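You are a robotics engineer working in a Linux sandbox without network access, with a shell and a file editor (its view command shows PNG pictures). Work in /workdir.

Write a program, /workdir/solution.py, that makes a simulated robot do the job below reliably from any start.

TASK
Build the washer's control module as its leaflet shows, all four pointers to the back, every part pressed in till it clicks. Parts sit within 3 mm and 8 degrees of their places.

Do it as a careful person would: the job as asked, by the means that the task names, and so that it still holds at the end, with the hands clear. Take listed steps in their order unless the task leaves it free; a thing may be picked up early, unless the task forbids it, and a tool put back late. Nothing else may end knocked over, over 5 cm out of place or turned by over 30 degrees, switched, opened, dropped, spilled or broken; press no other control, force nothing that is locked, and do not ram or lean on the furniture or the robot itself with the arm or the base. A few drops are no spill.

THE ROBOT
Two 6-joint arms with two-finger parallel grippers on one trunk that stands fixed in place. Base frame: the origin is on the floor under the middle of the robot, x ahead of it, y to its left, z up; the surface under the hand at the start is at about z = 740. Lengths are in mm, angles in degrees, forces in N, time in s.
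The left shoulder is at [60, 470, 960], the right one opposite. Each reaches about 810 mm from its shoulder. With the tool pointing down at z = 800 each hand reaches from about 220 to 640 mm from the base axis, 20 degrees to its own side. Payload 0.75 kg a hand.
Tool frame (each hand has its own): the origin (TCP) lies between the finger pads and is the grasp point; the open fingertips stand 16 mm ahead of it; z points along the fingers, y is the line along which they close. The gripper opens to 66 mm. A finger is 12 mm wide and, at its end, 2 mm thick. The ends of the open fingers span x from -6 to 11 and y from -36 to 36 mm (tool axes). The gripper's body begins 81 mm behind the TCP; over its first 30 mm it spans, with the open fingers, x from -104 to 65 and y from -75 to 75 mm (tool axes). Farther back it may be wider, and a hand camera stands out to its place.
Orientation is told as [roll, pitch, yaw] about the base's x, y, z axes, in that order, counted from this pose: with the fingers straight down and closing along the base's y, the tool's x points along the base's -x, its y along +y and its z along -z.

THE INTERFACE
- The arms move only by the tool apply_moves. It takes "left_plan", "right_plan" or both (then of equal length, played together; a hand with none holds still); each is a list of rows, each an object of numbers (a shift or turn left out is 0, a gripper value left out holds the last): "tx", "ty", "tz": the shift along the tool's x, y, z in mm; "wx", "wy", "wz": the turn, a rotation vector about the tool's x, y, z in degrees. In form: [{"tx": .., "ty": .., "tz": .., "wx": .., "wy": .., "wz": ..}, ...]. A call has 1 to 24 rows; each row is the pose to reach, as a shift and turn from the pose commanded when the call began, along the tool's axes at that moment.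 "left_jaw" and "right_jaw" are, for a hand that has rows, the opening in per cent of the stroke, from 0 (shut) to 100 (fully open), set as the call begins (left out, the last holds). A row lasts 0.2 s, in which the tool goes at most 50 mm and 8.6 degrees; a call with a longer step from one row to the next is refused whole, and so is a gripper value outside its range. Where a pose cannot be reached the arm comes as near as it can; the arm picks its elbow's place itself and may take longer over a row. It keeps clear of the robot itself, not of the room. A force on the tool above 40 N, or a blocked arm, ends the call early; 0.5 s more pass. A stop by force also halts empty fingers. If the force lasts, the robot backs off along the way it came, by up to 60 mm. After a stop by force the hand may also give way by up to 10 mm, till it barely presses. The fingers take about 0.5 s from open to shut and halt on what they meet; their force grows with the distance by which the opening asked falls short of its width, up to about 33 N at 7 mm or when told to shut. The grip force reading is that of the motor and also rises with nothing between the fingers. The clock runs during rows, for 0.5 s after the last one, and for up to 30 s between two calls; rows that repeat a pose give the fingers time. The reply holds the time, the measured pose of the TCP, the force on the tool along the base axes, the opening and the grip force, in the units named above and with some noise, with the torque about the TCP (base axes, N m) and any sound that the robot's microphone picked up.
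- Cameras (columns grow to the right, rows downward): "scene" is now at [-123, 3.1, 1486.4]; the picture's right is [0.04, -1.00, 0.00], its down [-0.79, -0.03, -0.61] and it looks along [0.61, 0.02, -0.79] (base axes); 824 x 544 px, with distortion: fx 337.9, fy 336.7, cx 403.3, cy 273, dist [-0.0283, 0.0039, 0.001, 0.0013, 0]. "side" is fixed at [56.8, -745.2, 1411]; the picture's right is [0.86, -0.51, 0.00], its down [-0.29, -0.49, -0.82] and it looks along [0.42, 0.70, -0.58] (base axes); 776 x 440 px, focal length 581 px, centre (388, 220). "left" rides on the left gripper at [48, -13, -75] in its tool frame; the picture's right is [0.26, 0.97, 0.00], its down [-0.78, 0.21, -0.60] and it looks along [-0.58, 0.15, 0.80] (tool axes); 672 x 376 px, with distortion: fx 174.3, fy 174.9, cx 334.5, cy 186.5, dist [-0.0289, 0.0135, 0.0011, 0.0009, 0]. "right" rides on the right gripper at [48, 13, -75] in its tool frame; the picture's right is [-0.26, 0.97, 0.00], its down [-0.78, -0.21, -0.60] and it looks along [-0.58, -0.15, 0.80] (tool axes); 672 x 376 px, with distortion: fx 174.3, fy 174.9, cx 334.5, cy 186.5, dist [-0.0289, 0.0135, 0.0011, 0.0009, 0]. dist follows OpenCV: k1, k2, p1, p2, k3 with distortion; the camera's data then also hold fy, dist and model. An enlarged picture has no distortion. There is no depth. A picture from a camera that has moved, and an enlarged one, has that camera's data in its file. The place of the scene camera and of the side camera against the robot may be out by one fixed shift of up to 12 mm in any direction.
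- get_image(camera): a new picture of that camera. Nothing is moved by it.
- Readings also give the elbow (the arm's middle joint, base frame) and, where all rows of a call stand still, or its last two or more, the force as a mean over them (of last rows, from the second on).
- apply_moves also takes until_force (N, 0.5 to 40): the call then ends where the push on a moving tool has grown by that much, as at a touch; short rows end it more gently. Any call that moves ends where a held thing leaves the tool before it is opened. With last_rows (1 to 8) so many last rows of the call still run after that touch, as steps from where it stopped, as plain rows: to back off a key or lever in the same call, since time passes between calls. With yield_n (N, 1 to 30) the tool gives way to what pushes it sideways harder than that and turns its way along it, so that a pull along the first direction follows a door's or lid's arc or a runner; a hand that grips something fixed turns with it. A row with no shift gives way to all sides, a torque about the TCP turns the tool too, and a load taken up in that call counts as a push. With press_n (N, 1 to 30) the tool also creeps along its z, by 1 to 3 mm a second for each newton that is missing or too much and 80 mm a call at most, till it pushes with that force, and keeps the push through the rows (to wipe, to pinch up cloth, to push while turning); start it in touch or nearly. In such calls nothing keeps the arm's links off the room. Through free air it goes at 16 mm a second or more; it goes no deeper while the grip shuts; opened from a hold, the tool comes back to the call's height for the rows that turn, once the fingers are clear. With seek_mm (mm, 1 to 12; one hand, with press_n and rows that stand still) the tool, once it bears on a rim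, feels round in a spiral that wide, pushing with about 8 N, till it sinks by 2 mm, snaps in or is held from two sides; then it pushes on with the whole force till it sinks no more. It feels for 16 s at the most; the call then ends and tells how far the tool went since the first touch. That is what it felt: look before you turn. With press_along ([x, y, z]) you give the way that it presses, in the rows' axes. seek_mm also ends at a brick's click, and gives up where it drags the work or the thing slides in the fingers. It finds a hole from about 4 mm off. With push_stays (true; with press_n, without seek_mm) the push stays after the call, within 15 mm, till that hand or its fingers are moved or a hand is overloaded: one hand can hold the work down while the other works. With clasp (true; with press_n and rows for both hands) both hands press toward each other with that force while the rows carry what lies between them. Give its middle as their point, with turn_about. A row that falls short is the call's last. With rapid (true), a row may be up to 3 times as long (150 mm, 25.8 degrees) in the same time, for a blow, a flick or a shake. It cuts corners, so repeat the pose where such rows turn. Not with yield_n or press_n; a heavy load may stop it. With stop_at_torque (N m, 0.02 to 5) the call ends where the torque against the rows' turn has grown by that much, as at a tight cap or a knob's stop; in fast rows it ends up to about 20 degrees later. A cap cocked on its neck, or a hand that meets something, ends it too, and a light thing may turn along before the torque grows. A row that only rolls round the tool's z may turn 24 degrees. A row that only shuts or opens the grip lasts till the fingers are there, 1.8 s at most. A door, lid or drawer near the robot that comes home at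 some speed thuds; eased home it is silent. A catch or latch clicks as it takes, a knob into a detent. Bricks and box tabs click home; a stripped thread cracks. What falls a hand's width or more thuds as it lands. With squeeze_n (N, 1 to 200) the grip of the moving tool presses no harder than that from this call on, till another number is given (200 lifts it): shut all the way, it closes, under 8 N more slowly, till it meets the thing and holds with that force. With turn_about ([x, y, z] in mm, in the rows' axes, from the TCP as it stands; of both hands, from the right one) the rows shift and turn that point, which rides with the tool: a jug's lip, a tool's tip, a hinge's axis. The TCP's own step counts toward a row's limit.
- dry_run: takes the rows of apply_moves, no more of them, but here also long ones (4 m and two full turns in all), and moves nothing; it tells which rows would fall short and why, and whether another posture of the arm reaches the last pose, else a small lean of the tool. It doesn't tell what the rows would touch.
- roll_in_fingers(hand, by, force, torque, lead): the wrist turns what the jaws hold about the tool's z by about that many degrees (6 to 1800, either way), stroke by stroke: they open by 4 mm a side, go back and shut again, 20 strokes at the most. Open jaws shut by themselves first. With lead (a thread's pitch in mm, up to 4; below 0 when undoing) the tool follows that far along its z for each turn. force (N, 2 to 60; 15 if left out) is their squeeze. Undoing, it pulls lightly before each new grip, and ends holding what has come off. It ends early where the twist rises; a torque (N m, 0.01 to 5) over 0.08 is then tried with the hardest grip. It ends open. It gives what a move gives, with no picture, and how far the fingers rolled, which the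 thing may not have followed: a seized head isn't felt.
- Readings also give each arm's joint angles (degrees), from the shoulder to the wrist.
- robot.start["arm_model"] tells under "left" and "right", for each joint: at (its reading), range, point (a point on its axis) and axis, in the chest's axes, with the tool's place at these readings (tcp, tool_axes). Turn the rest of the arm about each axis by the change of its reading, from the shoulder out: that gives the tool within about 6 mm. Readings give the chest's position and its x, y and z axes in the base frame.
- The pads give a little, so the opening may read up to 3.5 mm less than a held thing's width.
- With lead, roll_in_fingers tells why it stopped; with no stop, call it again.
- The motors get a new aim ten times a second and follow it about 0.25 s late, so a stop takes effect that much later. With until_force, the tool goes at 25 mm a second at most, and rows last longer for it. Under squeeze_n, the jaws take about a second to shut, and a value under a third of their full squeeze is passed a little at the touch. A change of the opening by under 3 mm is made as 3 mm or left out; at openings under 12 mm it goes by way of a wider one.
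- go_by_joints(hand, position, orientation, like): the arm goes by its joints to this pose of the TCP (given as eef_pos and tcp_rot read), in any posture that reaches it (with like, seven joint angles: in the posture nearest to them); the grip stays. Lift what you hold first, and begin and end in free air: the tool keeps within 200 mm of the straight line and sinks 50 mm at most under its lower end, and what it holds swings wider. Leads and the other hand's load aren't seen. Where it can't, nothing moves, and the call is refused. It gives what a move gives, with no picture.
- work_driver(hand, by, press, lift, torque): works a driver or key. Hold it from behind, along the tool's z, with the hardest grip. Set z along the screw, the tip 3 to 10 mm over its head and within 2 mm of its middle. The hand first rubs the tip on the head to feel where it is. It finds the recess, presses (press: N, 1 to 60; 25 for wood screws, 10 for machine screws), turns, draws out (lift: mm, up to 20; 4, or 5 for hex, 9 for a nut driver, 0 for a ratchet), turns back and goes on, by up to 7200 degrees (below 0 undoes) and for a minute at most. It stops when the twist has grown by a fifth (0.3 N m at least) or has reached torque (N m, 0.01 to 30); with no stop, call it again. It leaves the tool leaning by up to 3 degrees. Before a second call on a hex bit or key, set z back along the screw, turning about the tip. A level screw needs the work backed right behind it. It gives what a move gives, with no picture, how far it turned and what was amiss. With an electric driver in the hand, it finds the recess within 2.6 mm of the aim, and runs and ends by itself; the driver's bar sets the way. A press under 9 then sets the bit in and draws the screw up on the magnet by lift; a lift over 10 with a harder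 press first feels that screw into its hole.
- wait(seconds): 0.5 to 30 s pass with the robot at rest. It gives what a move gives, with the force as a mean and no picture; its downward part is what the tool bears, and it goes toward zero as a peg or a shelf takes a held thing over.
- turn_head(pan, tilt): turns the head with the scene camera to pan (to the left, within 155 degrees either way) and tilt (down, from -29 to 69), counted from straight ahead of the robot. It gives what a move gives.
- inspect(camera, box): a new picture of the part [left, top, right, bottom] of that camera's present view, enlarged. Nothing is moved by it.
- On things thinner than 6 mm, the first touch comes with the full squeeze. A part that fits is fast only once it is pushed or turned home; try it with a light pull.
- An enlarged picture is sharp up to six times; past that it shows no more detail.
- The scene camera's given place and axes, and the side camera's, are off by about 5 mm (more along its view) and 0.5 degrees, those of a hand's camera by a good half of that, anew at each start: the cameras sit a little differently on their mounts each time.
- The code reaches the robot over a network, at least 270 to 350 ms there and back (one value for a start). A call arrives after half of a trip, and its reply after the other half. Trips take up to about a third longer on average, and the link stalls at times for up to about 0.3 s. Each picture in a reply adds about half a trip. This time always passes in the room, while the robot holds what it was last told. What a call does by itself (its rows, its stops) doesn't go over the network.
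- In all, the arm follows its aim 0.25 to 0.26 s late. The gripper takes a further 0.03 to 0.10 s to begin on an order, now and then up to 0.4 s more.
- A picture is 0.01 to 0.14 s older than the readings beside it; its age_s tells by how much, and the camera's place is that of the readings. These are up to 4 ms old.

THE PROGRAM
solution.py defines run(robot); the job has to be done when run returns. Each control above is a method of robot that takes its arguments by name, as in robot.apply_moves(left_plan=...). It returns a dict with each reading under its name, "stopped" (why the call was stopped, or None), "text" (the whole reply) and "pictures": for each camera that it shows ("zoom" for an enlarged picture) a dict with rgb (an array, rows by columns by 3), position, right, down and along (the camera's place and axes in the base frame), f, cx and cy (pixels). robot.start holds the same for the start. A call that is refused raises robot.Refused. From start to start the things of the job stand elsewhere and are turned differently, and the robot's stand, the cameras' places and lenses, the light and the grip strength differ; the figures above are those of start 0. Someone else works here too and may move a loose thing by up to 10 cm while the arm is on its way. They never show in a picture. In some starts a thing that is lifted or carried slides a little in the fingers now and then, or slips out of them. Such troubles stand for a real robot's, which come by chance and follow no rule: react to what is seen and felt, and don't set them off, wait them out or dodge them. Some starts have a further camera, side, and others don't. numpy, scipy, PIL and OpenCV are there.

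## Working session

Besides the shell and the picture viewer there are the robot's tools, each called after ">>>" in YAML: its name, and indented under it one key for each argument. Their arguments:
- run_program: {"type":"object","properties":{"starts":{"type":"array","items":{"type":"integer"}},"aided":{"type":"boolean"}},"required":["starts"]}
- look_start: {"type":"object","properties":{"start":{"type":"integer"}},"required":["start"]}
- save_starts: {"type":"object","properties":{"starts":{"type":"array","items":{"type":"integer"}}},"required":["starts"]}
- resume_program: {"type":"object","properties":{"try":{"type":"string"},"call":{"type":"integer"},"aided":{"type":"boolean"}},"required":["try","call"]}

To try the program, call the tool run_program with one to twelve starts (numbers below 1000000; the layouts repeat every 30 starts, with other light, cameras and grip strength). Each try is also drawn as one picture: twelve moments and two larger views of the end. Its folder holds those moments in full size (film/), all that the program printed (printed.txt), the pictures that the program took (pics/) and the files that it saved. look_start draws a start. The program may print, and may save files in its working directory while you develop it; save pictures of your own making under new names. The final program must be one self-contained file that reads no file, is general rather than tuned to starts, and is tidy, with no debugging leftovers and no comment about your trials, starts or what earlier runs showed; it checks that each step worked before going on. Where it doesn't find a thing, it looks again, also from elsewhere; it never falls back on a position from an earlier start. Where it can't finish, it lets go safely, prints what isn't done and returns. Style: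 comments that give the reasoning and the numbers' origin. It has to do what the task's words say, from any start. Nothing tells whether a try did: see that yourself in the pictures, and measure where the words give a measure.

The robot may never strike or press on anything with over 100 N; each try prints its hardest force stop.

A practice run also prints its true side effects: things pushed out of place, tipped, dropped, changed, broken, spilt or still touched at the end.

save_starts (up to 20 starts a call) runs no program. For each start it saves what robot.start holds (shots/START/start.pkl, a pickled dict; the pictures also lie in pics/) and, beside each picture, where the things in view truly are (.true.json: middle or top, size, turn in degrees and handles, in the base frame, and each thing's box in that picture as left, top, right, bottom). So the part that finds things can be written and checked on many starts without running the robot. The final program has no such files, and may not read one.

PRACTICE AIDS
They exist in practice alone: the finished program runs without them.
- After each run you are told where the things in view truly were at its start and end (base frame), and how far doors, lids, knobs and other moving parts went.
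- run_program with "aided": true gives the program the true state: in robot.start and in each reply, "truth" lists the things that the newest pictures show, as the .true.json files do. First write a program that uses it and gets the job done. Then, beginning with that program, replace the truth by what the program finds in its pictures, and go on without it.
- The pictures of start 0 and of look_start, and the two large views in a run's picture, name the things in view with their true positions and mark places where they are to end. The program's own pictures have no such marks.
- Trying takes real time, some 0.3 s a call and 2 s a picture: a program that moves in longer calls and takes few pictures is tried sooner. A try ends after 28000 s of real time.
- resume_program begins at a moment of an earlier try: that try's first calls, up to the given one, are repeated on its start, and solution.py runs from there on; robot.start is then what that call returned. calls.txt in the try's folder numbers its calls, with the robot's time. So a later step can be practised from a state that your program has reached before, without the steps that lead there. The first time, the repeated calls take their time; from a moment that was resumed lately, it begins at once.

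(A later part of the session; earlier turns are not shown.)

View /workdir/tmp/o.png

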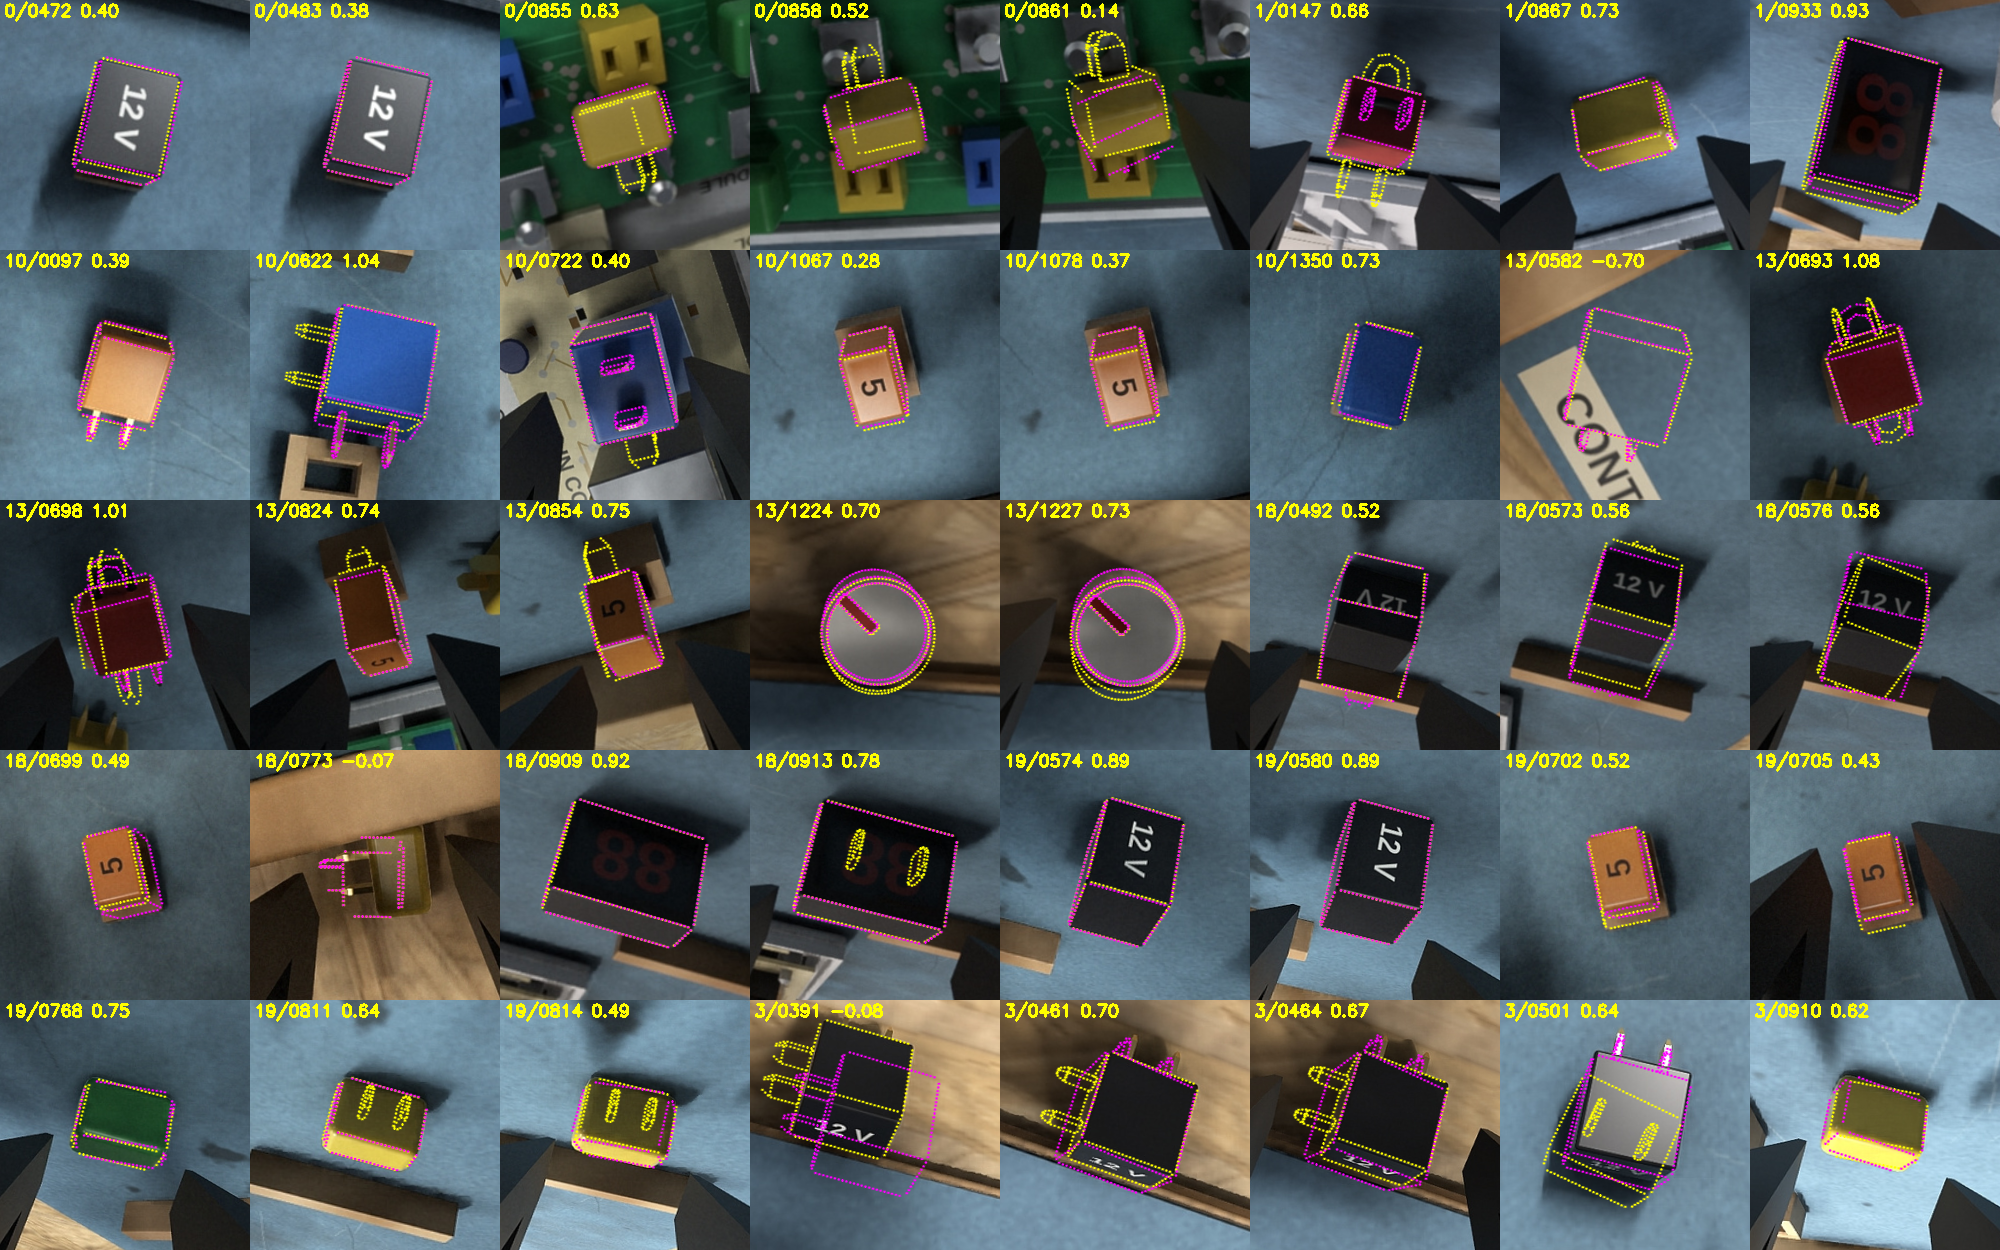

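```bash
cd /workdir; wc -l src/*.py xdev.py; cat mk.sh; cat src/i_hands.py
```

```text
    84 src/a_geo.py
   108 src/b_shape.py
   248 src/c_models.py
   300 src/d_view.py
   322 src/e_arm.py
   189 src/f_bench.py
   504 src/g_parts.py
   281 src/h_plan.py
   432 src/i_hands.py
   349 src/j_job.py
   118 xdev.py
  2935 total
#!/bin/bash
# experiment build: all src pieces + dev helpers + given experiment file
cat src/[a-y]_*.py xdev.py "$@" > solution.py; python -m py_compile solution.py


# ---------------------------------------------------------------------------------------------
# What a hand does: picking up, setting down, threading into a seat, and pressing home.
# ---------------------------------------------------------------------------------------------

SEAT_GAP = 1.0   # a part that has clicked stands this high over its socket
PAD_GIVE = 1.3   # the opening reads this much less than a held thing's width
# Where pins are tried, against the socket as it was seen: along the pads, and across them. The
# funnels take them from about 1.3 mm off, and the arm errs by up to 1 mm, so the middle is worth
# several tries. The pads centre a part across; along them it may have slid unseen.
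TRIALS = ((0, 0), (0, 0), (1.8, 0), (-1.8, 0), (0, 0), (0, 1.3), (0, -1.3), (3.4, 0), (-3.4, 0),
          (0, 0))
# The pushes that drive it in: force, sway, and how deep it must have gone before. Pins in their
# holes sink by 2 mm under 7 N and by 4 mm under 18 N; at about 20 N the pads begin to slide.
PUSHES = ((4, 0, -9), (7, 1.5, -9), (11, 2, 0.7), (15, 0, 1.6), (18, 0, 1.6), (18, 2, 1.6),
          (18, 3, 1.6))
# The presses of the bare fingertips: force and sway. Push fits take up to about 25 N, and rocking
# frees one that has jammed aslant.
PRESSES = ((8, 0), (15, 0), (21, 0), (26, 0), (26, 2), (30, 2), (30, 4), (34, 3))
ROCKING = np.array([(1, 0), (0, 1), (-1, 0), (0, -1), (0, 0)])


def view_size(kind):
    return 70 if kind.name in KINDS else 190


def air_for(room, tool, width):
    """The widest opening, up to WIDE beside each finger, that touches nothing."""
    for air in (WIDE, 3.0, 2.2):
        if room.easy.gap(apply(tool, hand_points(width + 2 * air)[FINGERS])) > 0.5:
            return width + 2 * air
    return width + 2 * NARROW


def squared(kind, grasp):
    """The grasp once the pads have pushed and turned the thing to lie flat between them."""
    closing, tip = grasp[:3, 1], apply(grasp, TIP)
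    flat = unit(closing * (1, 1, 0)) if kind.round else np.eye(3)[np.abs(closing).argmax()]
    flat = flat * np.sign(flat @ closing)
    middle = min((middle for middle, _ in kind.handles), key=lambda m: np.linalg.norm(m - tip))
    R = Rotation.align_vectors([flat], [closing])[0].as_matrix() @ grasp[:3, :3]
    return pose(R, tip - flat * ((tip - middle) @ flat) - R @ TIP)


def edges_apart(view, shape, A, B):
    """How far apart, in mm, a view shows the edges of a shape at two poses."""
    samples = Samples(view, shape, A, view.covers)
    if len(samples.points) < 5:
        return np.inf
    (here, normals), (there, _) = samples.place(view, A), samples.place(view, B)
    return np.sqrt(np.mean(((there - here) * normals).sum(1) ** 2)) \
        * np.linalg.norm(apply(A, samples.points).mean(0) - view.T[:3, 3]) / view.f


Fit = collections.namedtuple("Fit", "T share support pins")


class Hold:
    """A thing in a hand. The grasp is the tool's pose in the thing's axes."""

    def __init__(self, arm, part, grasp, width):
        self.arm, self.part, self.width = arm, part, width
        self.grasp = self.expected = grasp
        self.slid = False
        self.doubtful = False  # whether it seems to be held otherwise than it was seen

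    @property
    def T(self):
        return self.arm.T @ inverse(self.grasp)

    @property
    def lost(self):
        return self.arm.opening < self.width / 2 - PAD_GIVE

    def fitted(self, view, grasp, spread, widths=(8, 5, 3, 2, 1.5)):
        """Fits the thing to a view, starting from a grasp whose doubt is given at the fingertips
        in the tool's axes."""
        kind, R, tip = self.part.kind, grasp[:3, :3], apply(grasp, TIP)
        carry = np.kron(np.eye(2), R)
        carry[:3, 3:] = np.cross(tip, R.T).T * np.pi / 180
        doubt = carry @ np.diag(np.square(spread)) @ carry.T
        doubt[5, 5] += 9 * kind.round  # a knob may roll between the pads
        T, share, _ = fit([view], kind.shape, view.tool @ inverse(grasp), doubt, widths=widths)
        return Fit(T, share, *support(view, kind, T))

    def examine(self, view):
        """The thing's fit in a view, and whether it is held otherwise than it was gripped."""
        kind, narrow, wide = self.part.kind, (0.7, 0.6, 0.7, 0.5, 1.2, 0.5), (2, 1, 2, 2, 8, 2)
        # One view tells depth poorly, so what was seen before the grip counts for much ...
        plain = self.fitted(view, self.expected, narrow)

        def lead(other, surprise=1.0):
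            """... unless the edges clearly lie elsewhere: the farther, the more clearly they must.
            That the pins point another way, only the pins themselves can tell."""
            off = np.linalg.norm(apply(other.T, kind.middle) - apply(plain.T, kind.middle))
            turned = distance(other.T, plain.T)[1]
            gain = other.support - plain.support - 0.1 * abs(plain.support) - 2 \
                - surprise * (5 + 1.2 * off + min(0.4 * turned, 4))
            return other.pins - plain.pins - 9 if kind.pins and turned > 75 and gain > -6 else gain

        turns = [view.tool @ shift(TIP) @ pose(rot(EY * angle)) @ shift(-TIP)
                 @ inverse(self.expected) for angle in np.arange(-60, 61, 6)]
        guesses = [turn @ self.expected for turn in kind.lookalikes] + [
            squared(kind, inverse(guess) @ view.tool)
            for _, guess in slide(view, kind.shape, turns, 80, stride=4)[:8]]
        others = [self.fitted(view, self.expected, wide, (20, 14, 8, 5, 3, 2, 1.5))] \
            + [self.fitted(view, guess, wide) for guess in guesses]
        leads = [lead(other) for other in others]
        if self.slid:  # what has been seen before is no surprise, but may have been an error
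            others.append(self.fitted(view, self.grasp, narrow))
            leads.append(lead(others[-1], 0.0))
        self.others = plain, others, leads  # DEV
        best = others[np.argmax(leads)]
        slid = max(leads) > 0 and edges_apart(view, kind.shape, plain.T, best.T) > 0.6
        return best if slid else plain, slid

    def check(self):
        """Looks at the thing in the fingers. Returns whether it has slid."""
        arm, kind = self.arm, self.part.kind
        if self.lost:
            raise Trouble(f"the {kind.name} has left the fingers")
        middle = kind.middle if kind.name in KINDS else apply(self.expected, TIP)
        view = arm.look(apply(self.T, middle), view_size(kind))
        found, self.slid = self.examine(view)
        dev_hold(self, view, found)  # DEV
        self.grasp = inverse(found.T) @ view.tool
        if distance(self.grasp, self.expected)[1] > 25:
            self.expected = self.grasp
        self.doubtful |= found.share < 0.5
        return self.slid or self.doubtful


class Hands:
    def __init__(self, arms, bench):
        self.arms, self.bench = arms, bench
        self.height = bench.level + 85  # clears the finished module with a part in the fingers
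        self.hold = None
        self.stale = False  # whether things have been seen to move since the last survey

    @property
    def clicks(self):
        return sum(arm.clicks for arm in self.arms)

    def park(self, *but):
        for arm in self.arms:
            if arm not in but and distance(arm.T, park_pose(arm))[0] > 60:
                arm.travel(park_pose(arm), self.height)
                arm.jump(park_pose(arm))

    def locate(self, view, holder, point, *without):
        """The pose of a carrier, or of the tray, as a hand's camera sees it near a point."""
        bench = self.bench
        shape, built = bench.built(holder, *without)
        covers = bench.covers(view, point, holder, *built, *without, reach=110)
        spread = (2.5, 2.5, 0.8, 0.4, 0.4, 1.5)
        T, share, _ = refit([view], shape, holder.T, spread, covers, 0.8)
        if share < 0.72:
            T, share, _ = search(view, shape, holder.T, 120, (5, 5, 0.8, 0.4, 0.4, 3), covers,
                                 (-6, -3, 0, 3, 6))
        print("    locate %s %.2f" % (holder.kind.name, share), motion_of(inverse(holder.T) @ T))  # DEV
        shot(view, "locate", (shape, T))  # DEV
        if share < 0.62:
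            raise Trouble(f"the {holder.kind.name} is not where it was")
        # The calibrated cameras agree to about 2 mm; more than that is a real shift.
        self.stale |= np.linalg.norm((apply(T @ inverse(holder.T), point) - point)[:2]) > 3.5
        if holder is not bench.stand:
            holder.slide_to(T)
        return T

    def find(self, part, views):
        """The pose of a loose thing in a hand's views; the newest comes first."""
        kind, bench = part.kind, self.bench
        if kind.name in CARRIERS:
            return self.locate(views[0], part, part.middle)
        found = bench.identify([kind], views, part.middle, part, guess=part)
        print("    find %.2f" % found.worth, motion_of(inverse(part.T) @ part.alike(found.T)), truth_of(self, kind, found.T))  # DEV
        shot(views[0], "find", (kind.shape, found.T))  # DEV
        if found.worth < 0.35:
            bench.parts.remove(part)
            bench.mirages.append((kind, part.middle))
            raise Trouble(f"a {kind.name} is not where it was")
        covers = bench.covers(views[0], found.middle, part)
        T = part.alike(found.T)
        T = fit(views, kind.shape, T, spread_for(T, 2, 0.7, 1.5, 4), covers, (5, 3, 2, 1.5))[0]
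        part.own, part.worth = T, found.worth
        return T

    def pick(self, part, move, room, rough=False):
        """Looks at a thing from close by and grips it. Returns False if the plan no longer fits."""
        arm, kind = move.arm, part.kind
        self.park(arm)
        planned = part.T @ move.grasp
        rise = max(28, 6 - room.easy.gap(apply(planned, hand_points(STROKE))))
        arm.travel(shift(0, 0, rise) @ planned, self.height, STROKE)
        spot = part.middle if kind.name in KINDS else apply(planned, TIP)
        views = [arm.look(spot, view_size(kind) + 15)]
        T = self.find(part, views)
        off, turned = distance(T @ move.grasp, planned)
        if off > 6 or turned > 12 or not feasible(arm, move.grasp, move.width, part.T, room):
            return False
        opening = air_for(room, part.T @ move.grasp, move.width)
        arm.glide(shift(0, 0, rise) @ T @ move.grasp, opening=opening)
        rise = max(12, kind.radius * (kind.name in KINDS) - 4)
        arm.glide(shift(0, 0, rise) @ T @ move.grasp, step=10)
        arm.settle(shift(0, 0, rise) @ T @ move.grasp, tolerance=(1.2, 1.2, 2), tries=3)
        views.insert(0, arm.look(spot, view_size(kind)))
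        before, T = T, self.find(part, views)
        if distance(T @ move.grasp, before @ move.grasp)[0] > 3:
            return False
        goal = T @ move.grasp
        arm.glide(goal, step=5)
        arm.settle(goal, tolerance=(1.5, 1.5, 1.0), tries=2)
        reached = inverse(T) @ arm.T
        print("    at", apply(arm.T, TIP) - apply(goal, TIP), "opening %.1f of %.1f" % (opening, move.width))  # DEV
        if np.linalg.norm(apply(arm.T, TIP) - apply(goal, TIP)) < 3.5:
            arm.relax(0, 4)
        width = arm.opening + PAD_GIVE
        if not (5 if rough else move.width - 2.5) < width < move.width + 2.5:
            self.bench.shunned.append((arm, goal))
            arm.relax(opening)
            raise Trouble(f"the fingers missed the {kind.name}")
        self.hold = Hold(arm, part, reached if rough else squared(kind, reached), width)
        self.hold.doubtful = rough
        return True

    def lift(self):
        arm, part = self.hold.arm, self.hold.part
        raised = shift(0, 0, 35) @ arm.T
        arm.glide(raised, step=8, learn=False)
        if part.kind.name in CARRIERS:  # a board's weight shows in how far the arm sags
            give = (JOINT_GIVE * arm.torques(arm.q)) @ -arm.jacobian(arm.q)[2]
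            arm.load = np.clip((raised[2, 3] - arm.T[2, 3]) / give, 0.01, 6)
            print("    load %.1f" % arm.load)  # DEV

    def release(self, room, rise=28):
        """Opens no wider than there is room for, and goes straight up."""
        hold, arm = self.hold, self.hold.arm
        arm.load, self.hold = 0.0, None
        arm.relax()
        arm.relax(air_for(room, arm.T, hold.width), 3)
        arm.glide(shift(0, 0, rise) @ arm.T, step=7)

    def suits(self, T, room):
        """Looks at the held thing. Returns whether it is still held well enough to go to a pose."""
        hold = self.hold
        return not hold.check() or feasible(hold.arm, hold.grasp, hold.width, T, room)

    def set_down(self, target, room):
        hold, arm = self.hold, self.hold.arm
        arm.travel(shift(0, 0, 14) @ target.T @ hold.grasp, self.height)
        if not self.suits(target.T, room):
            return
        goal = target.T @ hold.grasp
        arm.glide(shift(0, 0, 5) @ goal, step=5)
        arm.glide(shift(0, 0, -0.5) @ goal, step=2, learn=False)
        print("    set down", motion_of(inverse(target.T) @ hold.T))  # DEV
        if hold.T[2, 3] > target.T[2, 3] + 0.3:
            arm.dip(hold.T[2, 3] - target.T[2, 3] + 0.5)
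        hold.part.own = shift(*(hold.T - target.T)[:2, 3]) @ target.T
        self.release(room)

    def drop(self, room):
        """Lays the held thing down just as it is held, on open ground that is easy to reach."""
        hold, arm, bench, kind = self.hold, self.hold.arm, self.bench, self.hold.part.kind
        middle = apply(hold.T, kind.middle)
        points = np.r_[apply(arm.T, hand_points(hold.width + 2 * WIDE)), apply(hold.T, kind.probes)]
        spots = apply(bench.tray, [(x, y, 0) for x in range(-185, 80, 15)
                                   for y in range(-315, 316, 15)])
        # A hand can come at a part from all sides about 420 mm from its shoulder.
        reach = np.linalg.norm((spots - arm.shoulder)[:, :2], axis=1)
        costs = np.abs(reach - 420) / 8 + np.linalg.norm(spots - middle, axis=1) / 40 \
            - bench.clearance(spots, room.relief).clip(0, kind.radius + 30)
        for spot in spots[np.argsort(costs)[:100]]:
            # The hand turns with the arm, so that its posture stays much the same.
            turn = spin(heading(spot - arm.shoulder) - heading(middle - arm.shoulder))
            over = shift(*spot[:2]) @ turn @ shift(*-middle[:2])
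            over = shift(0, 0, 0.7 - room.easy.gap(apply(over, points))) @ over
            if arm.strain(over @ arm.T) < 4:
                goal = over @ arm.T
                arm.travel(shift(0, 0, 10) @ goal, self.height)
                arm.glide(goal, step=3, learn=False)
                hold.part.own = hold.T
                self.release(room)
                if kind.name in KINDS:  # how it has come to lie has to be seen anew
                    bench.parts.remove(hold.part)
                self.stale = True
                return
        raise Trouble(f"there is no room to lay the {kind.name} down")

    def sight(self, target, room, first):
        """Looks at the held thing and at the seat beyond it, and stops over that. Returns the
        seat's pose, or None if the thing has slid too far for it."""
        hold, arm, kind = self.hold, self.hold.arm, self.hold.part.kind
        spot, seat = apply(target.holder.T, target.seat[:3, 3]), target.holder.T @ target.seat
        vantage = shift(0, 0, kind.entry + 10) @ seat @ hold.grasp @ shift(0, 0, -30)
        if first:
            arm.travel(vantage, self.height)
        else:
            arm.glide(shift(0, 0, vantage[2, 3] - arm.T[2, 3]) @ arm.T, vantage, step=15)
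        if not self.suits(seat, room) or hold.doubtful:
            return None
        view = arm.look(spot, 1.6 * view_size(kind))
        view.covers = view.covers + [(kind.shape, hold.T, 1.0)]
        seat = self.locate(view, target.holder, spot, hold.part) @ target.seat
        over = shift(0, 0, kind.entry + 10) @ seat @ hold.grasp
        arm.glide(shift(0, 0, vantage[2, 3] - over[2, 3]) @ over, over, step=20)
        return seat

    def thread(self, target, room):
        """Feels the held thing's pins or holes into their seat, and pushes it in as far as the grip
        can. Returns the seat's pose, or None if the thing has to be taken some other way."""
        hold, arm, kind = self.hold, self.hold.arm, self.hold.part.kind
        gap, stops, clicks = 3.5, [], self.clicks  # the gap covers the doubt in both heights
        enough = 3.2 if kind.pins else 0.6 * kind.entry
        pushes = PUSHES[:4] if target.holder is self.bench.stand else PUSHES

        def height():
            return (inverse(seat) @ hold.T)[2, 3]

        def where(): return "%s F %s" % (apply(inverse(seat) @ hold.T, -EZ * kind.pins) + EZ * kind.pins, arm.force.round(0))  # DEV
        for attempt, (along, across) in enumerate(TRIALS):
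            if attempt in (0, 1, 4, 7):
                seat = self.sight(target, room, attempt == 0)
                if seat is None:
                    return None
            # The socket's top is where it was seen, until the pins have felt it a few times.
            top = min(max([kind.entry - 0.4 * attempt, *stops]), kind.entry + 1.5)
            closing = unit((seat @ hold.grasp)[:3, 1] * (1, 1, 0))
            above = shift(across * closing + along * np.cross(closing, EZ) - gap * arm.arc()[0]
                          + EZ * max(top, kind.entry - 1)) @ seat @ hold.grasp
            arm.glide(above, step=5, learn=attempt == 0)
            arm.settle(above, apply(inverse(hold.grasp), -EZ * kind.pins), (0.6, 0.6, 1.5))
            print("    try", (along, across), where(), "top %.1f" % top)  # DEV
            arm.dip(height() - top + 2.5)
            print("      dip", where())  # DEV
            top = np.clip(height(), top, kind.entry + 1.5)
            for force, sway, depth in pushes:
                if self.clicks > clicks or top - height() < depth or height() < -0.5:
                    break
                anchor = arm.q
                arm.play([arm.pushing(anchor, force, way * sway)
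                          for way in ROCKING.repeat(1 + (force * sway > 30), 0)])
                print("      push", force, sway, where())  # DEV
            arm.relax()
            # A thing that slides up between the pads would feel the same, so it is looked at.
            if self.clicks > clicks or top - height() > enough \
                    and (not hold.check() or top - height() > enough and not hold.doubtful):
                return seat
            stop = height()
            arm.glide(shift(0, 0, max(top - stop, 0) + gap + 3) @ arm.T, step=4, learn=False)
            print("      up", where())  # DEV
            if top - stop > 1 and height() < stop + 2.5:  # only pins in their holes hold it back
                return seat
            stops.append(stop)
        hold.doubtful = True
        self.bench.shunned.append((arm, seat @ hold.grasp))
        return None

    def put_in(self, target, room):
        """Threads the held thing into a seat or a nest, and lets go."""
        part, clicks, seat = self.hold.part, self.clicks, None
        try:
            seat = self.thread(target, room)
        finally:  # what has clicked is in, whatever else has happened
            if target.holder is not self.bench.stand and (seat is not None or self.clicks > clicks):
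                part.holder = target.holder
                part.own = shift(0, 0, SEAT_GAP * (part.kind.name in KINDS)) @ target.seat
                part.clicked, part.punches = self.clicks > clicks, 0
        if seat is not None:
            print("    pressed", part.clicked, motion_of(inverse(seat) @ self.hold.T))  # DEV
            arm = self.hold.arm  # DEV
            if part.holder is None:
                part.own = seat
            self.release(room)
            part.clicked = part.holder is not None and self.clicks > clicks
            if part.clicked: self.seen_in_seat(arm, part)  # DEV

    def punch(self, part):
        """Presses a part home with the flat of the fingers' ends."""
        bench, kind, punches = self.bench, part.kind, punches_of(part.kind)
        move = punches.cheapest(self.arms, punches.prices(self.arms, part.T,
                                                          Room(bench, bench.relief(part))))
        if not np.isfinite(move.cost):
            raise Trouble(f"no hand can press on the {kind.name}")
        arm, punch = move.arm, move.grasp
        print("    punch", arm.name, "lean %.0f" % angle_between(punch[:3, 2], -EZ), "price %.1f" % move.cost)  # DEV
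        self.park(arm)
        arm.travel(shift(0, 0, 30) @ part.T @ punch, self.height, STROKE)
        home, T, share = self.seen_in_seat(arm, part)
        if share < 0.6 or angle_between(T[:3, 2], EZ) > 15 or part.punches == 3:
            # It is loose again: it will be looked for, taken out and put in anew.
            part.own, part.holder = T, None
            raise Trouble(f"the {kind.name} does not stand in its seat as it should")
        place = apply(T, apply(punch, TIP)) - apply(home @ punch, TIP)
        above = shift(place[0], place[1], np.clip(place[2], 3, 6) + 4) @ home @ punch
        arm.glide(shift(0, 0, 15) @ above, opening=move.width + 2 * NARROW)
        arm.glide(above, step=5)
        arm.settle(above, tolerance=(1.0, 1.0, 1.5), tries=4)
        clicks, part.punches = self.clicks, part.punches + 1
        try:
            arm.dip(arm.T[2, 3] - (home @ punch)[2, 3] + 1)
            print("      touch", apply(arm.T, TIP) - apply(home @ punch, TIP), arm.force.round(0))  # DEV
            anchor = arm.q
            for force, sway in PRESSES:
                if self.clicks > clicks or arm.T[2, 3] < (home @ punch)[2, 3] - 5:
                    break
                ways = ROCKING.repeat(2, 0) if sway else np.zeros((3, 2))
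                arm.play([arm.pushing(anchor, force, way * sway) for way in ways])
                print("      press", force, sway, apply(arm.T, TIP) - apply(home @ punch, TIP), arm.force.round(0))  # DEV
            arm.play([arm.pushing(anchor, 4), arm.aim_at(anchor)])
            arm.glide(shift(0, 0, 30) @ arm.T, step=8, learn=False)
        finally:
            part.clicked = self.clicks > clicks
            print("    punched", part.clicked)  # DEV
            if not part.clicked:
                bench.shunned.append((arm, home @ punch))

    def seen_in_seat(self, arm, part):
        """Looks at a part that was put in. Returns the pose that it should have, the pose that it
        has, and the share of its edges that bear that out."""
        kind = part.kind
        view = arm.look(part.middle, 1.6 * view_size(kind))
        view.covers, own = view.covers + [(kind.shape, part.T, 2.0)], view.covers
        home = self.locate(view, part.holder, part.middle, part) @ part.own
        view.covers = own
        covers = self.bench.covers(view, part.middle, part)
        T, share, _ = max((fit([view], kind.shape, home @ shift(0, 0, z), (1.5, 1.5, 1.5, 4, 4, 4),
                               covers) for z in (0, 3, 6)), key=lambda found: found[1])
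        print("    in seat %.2f" % share, motion_of(inverse(home) @ T), truth_of(self, kind, T))  # DEV
        shot(view, "seat", (kind.shape, T))  # DEV
        return home, T, share
```

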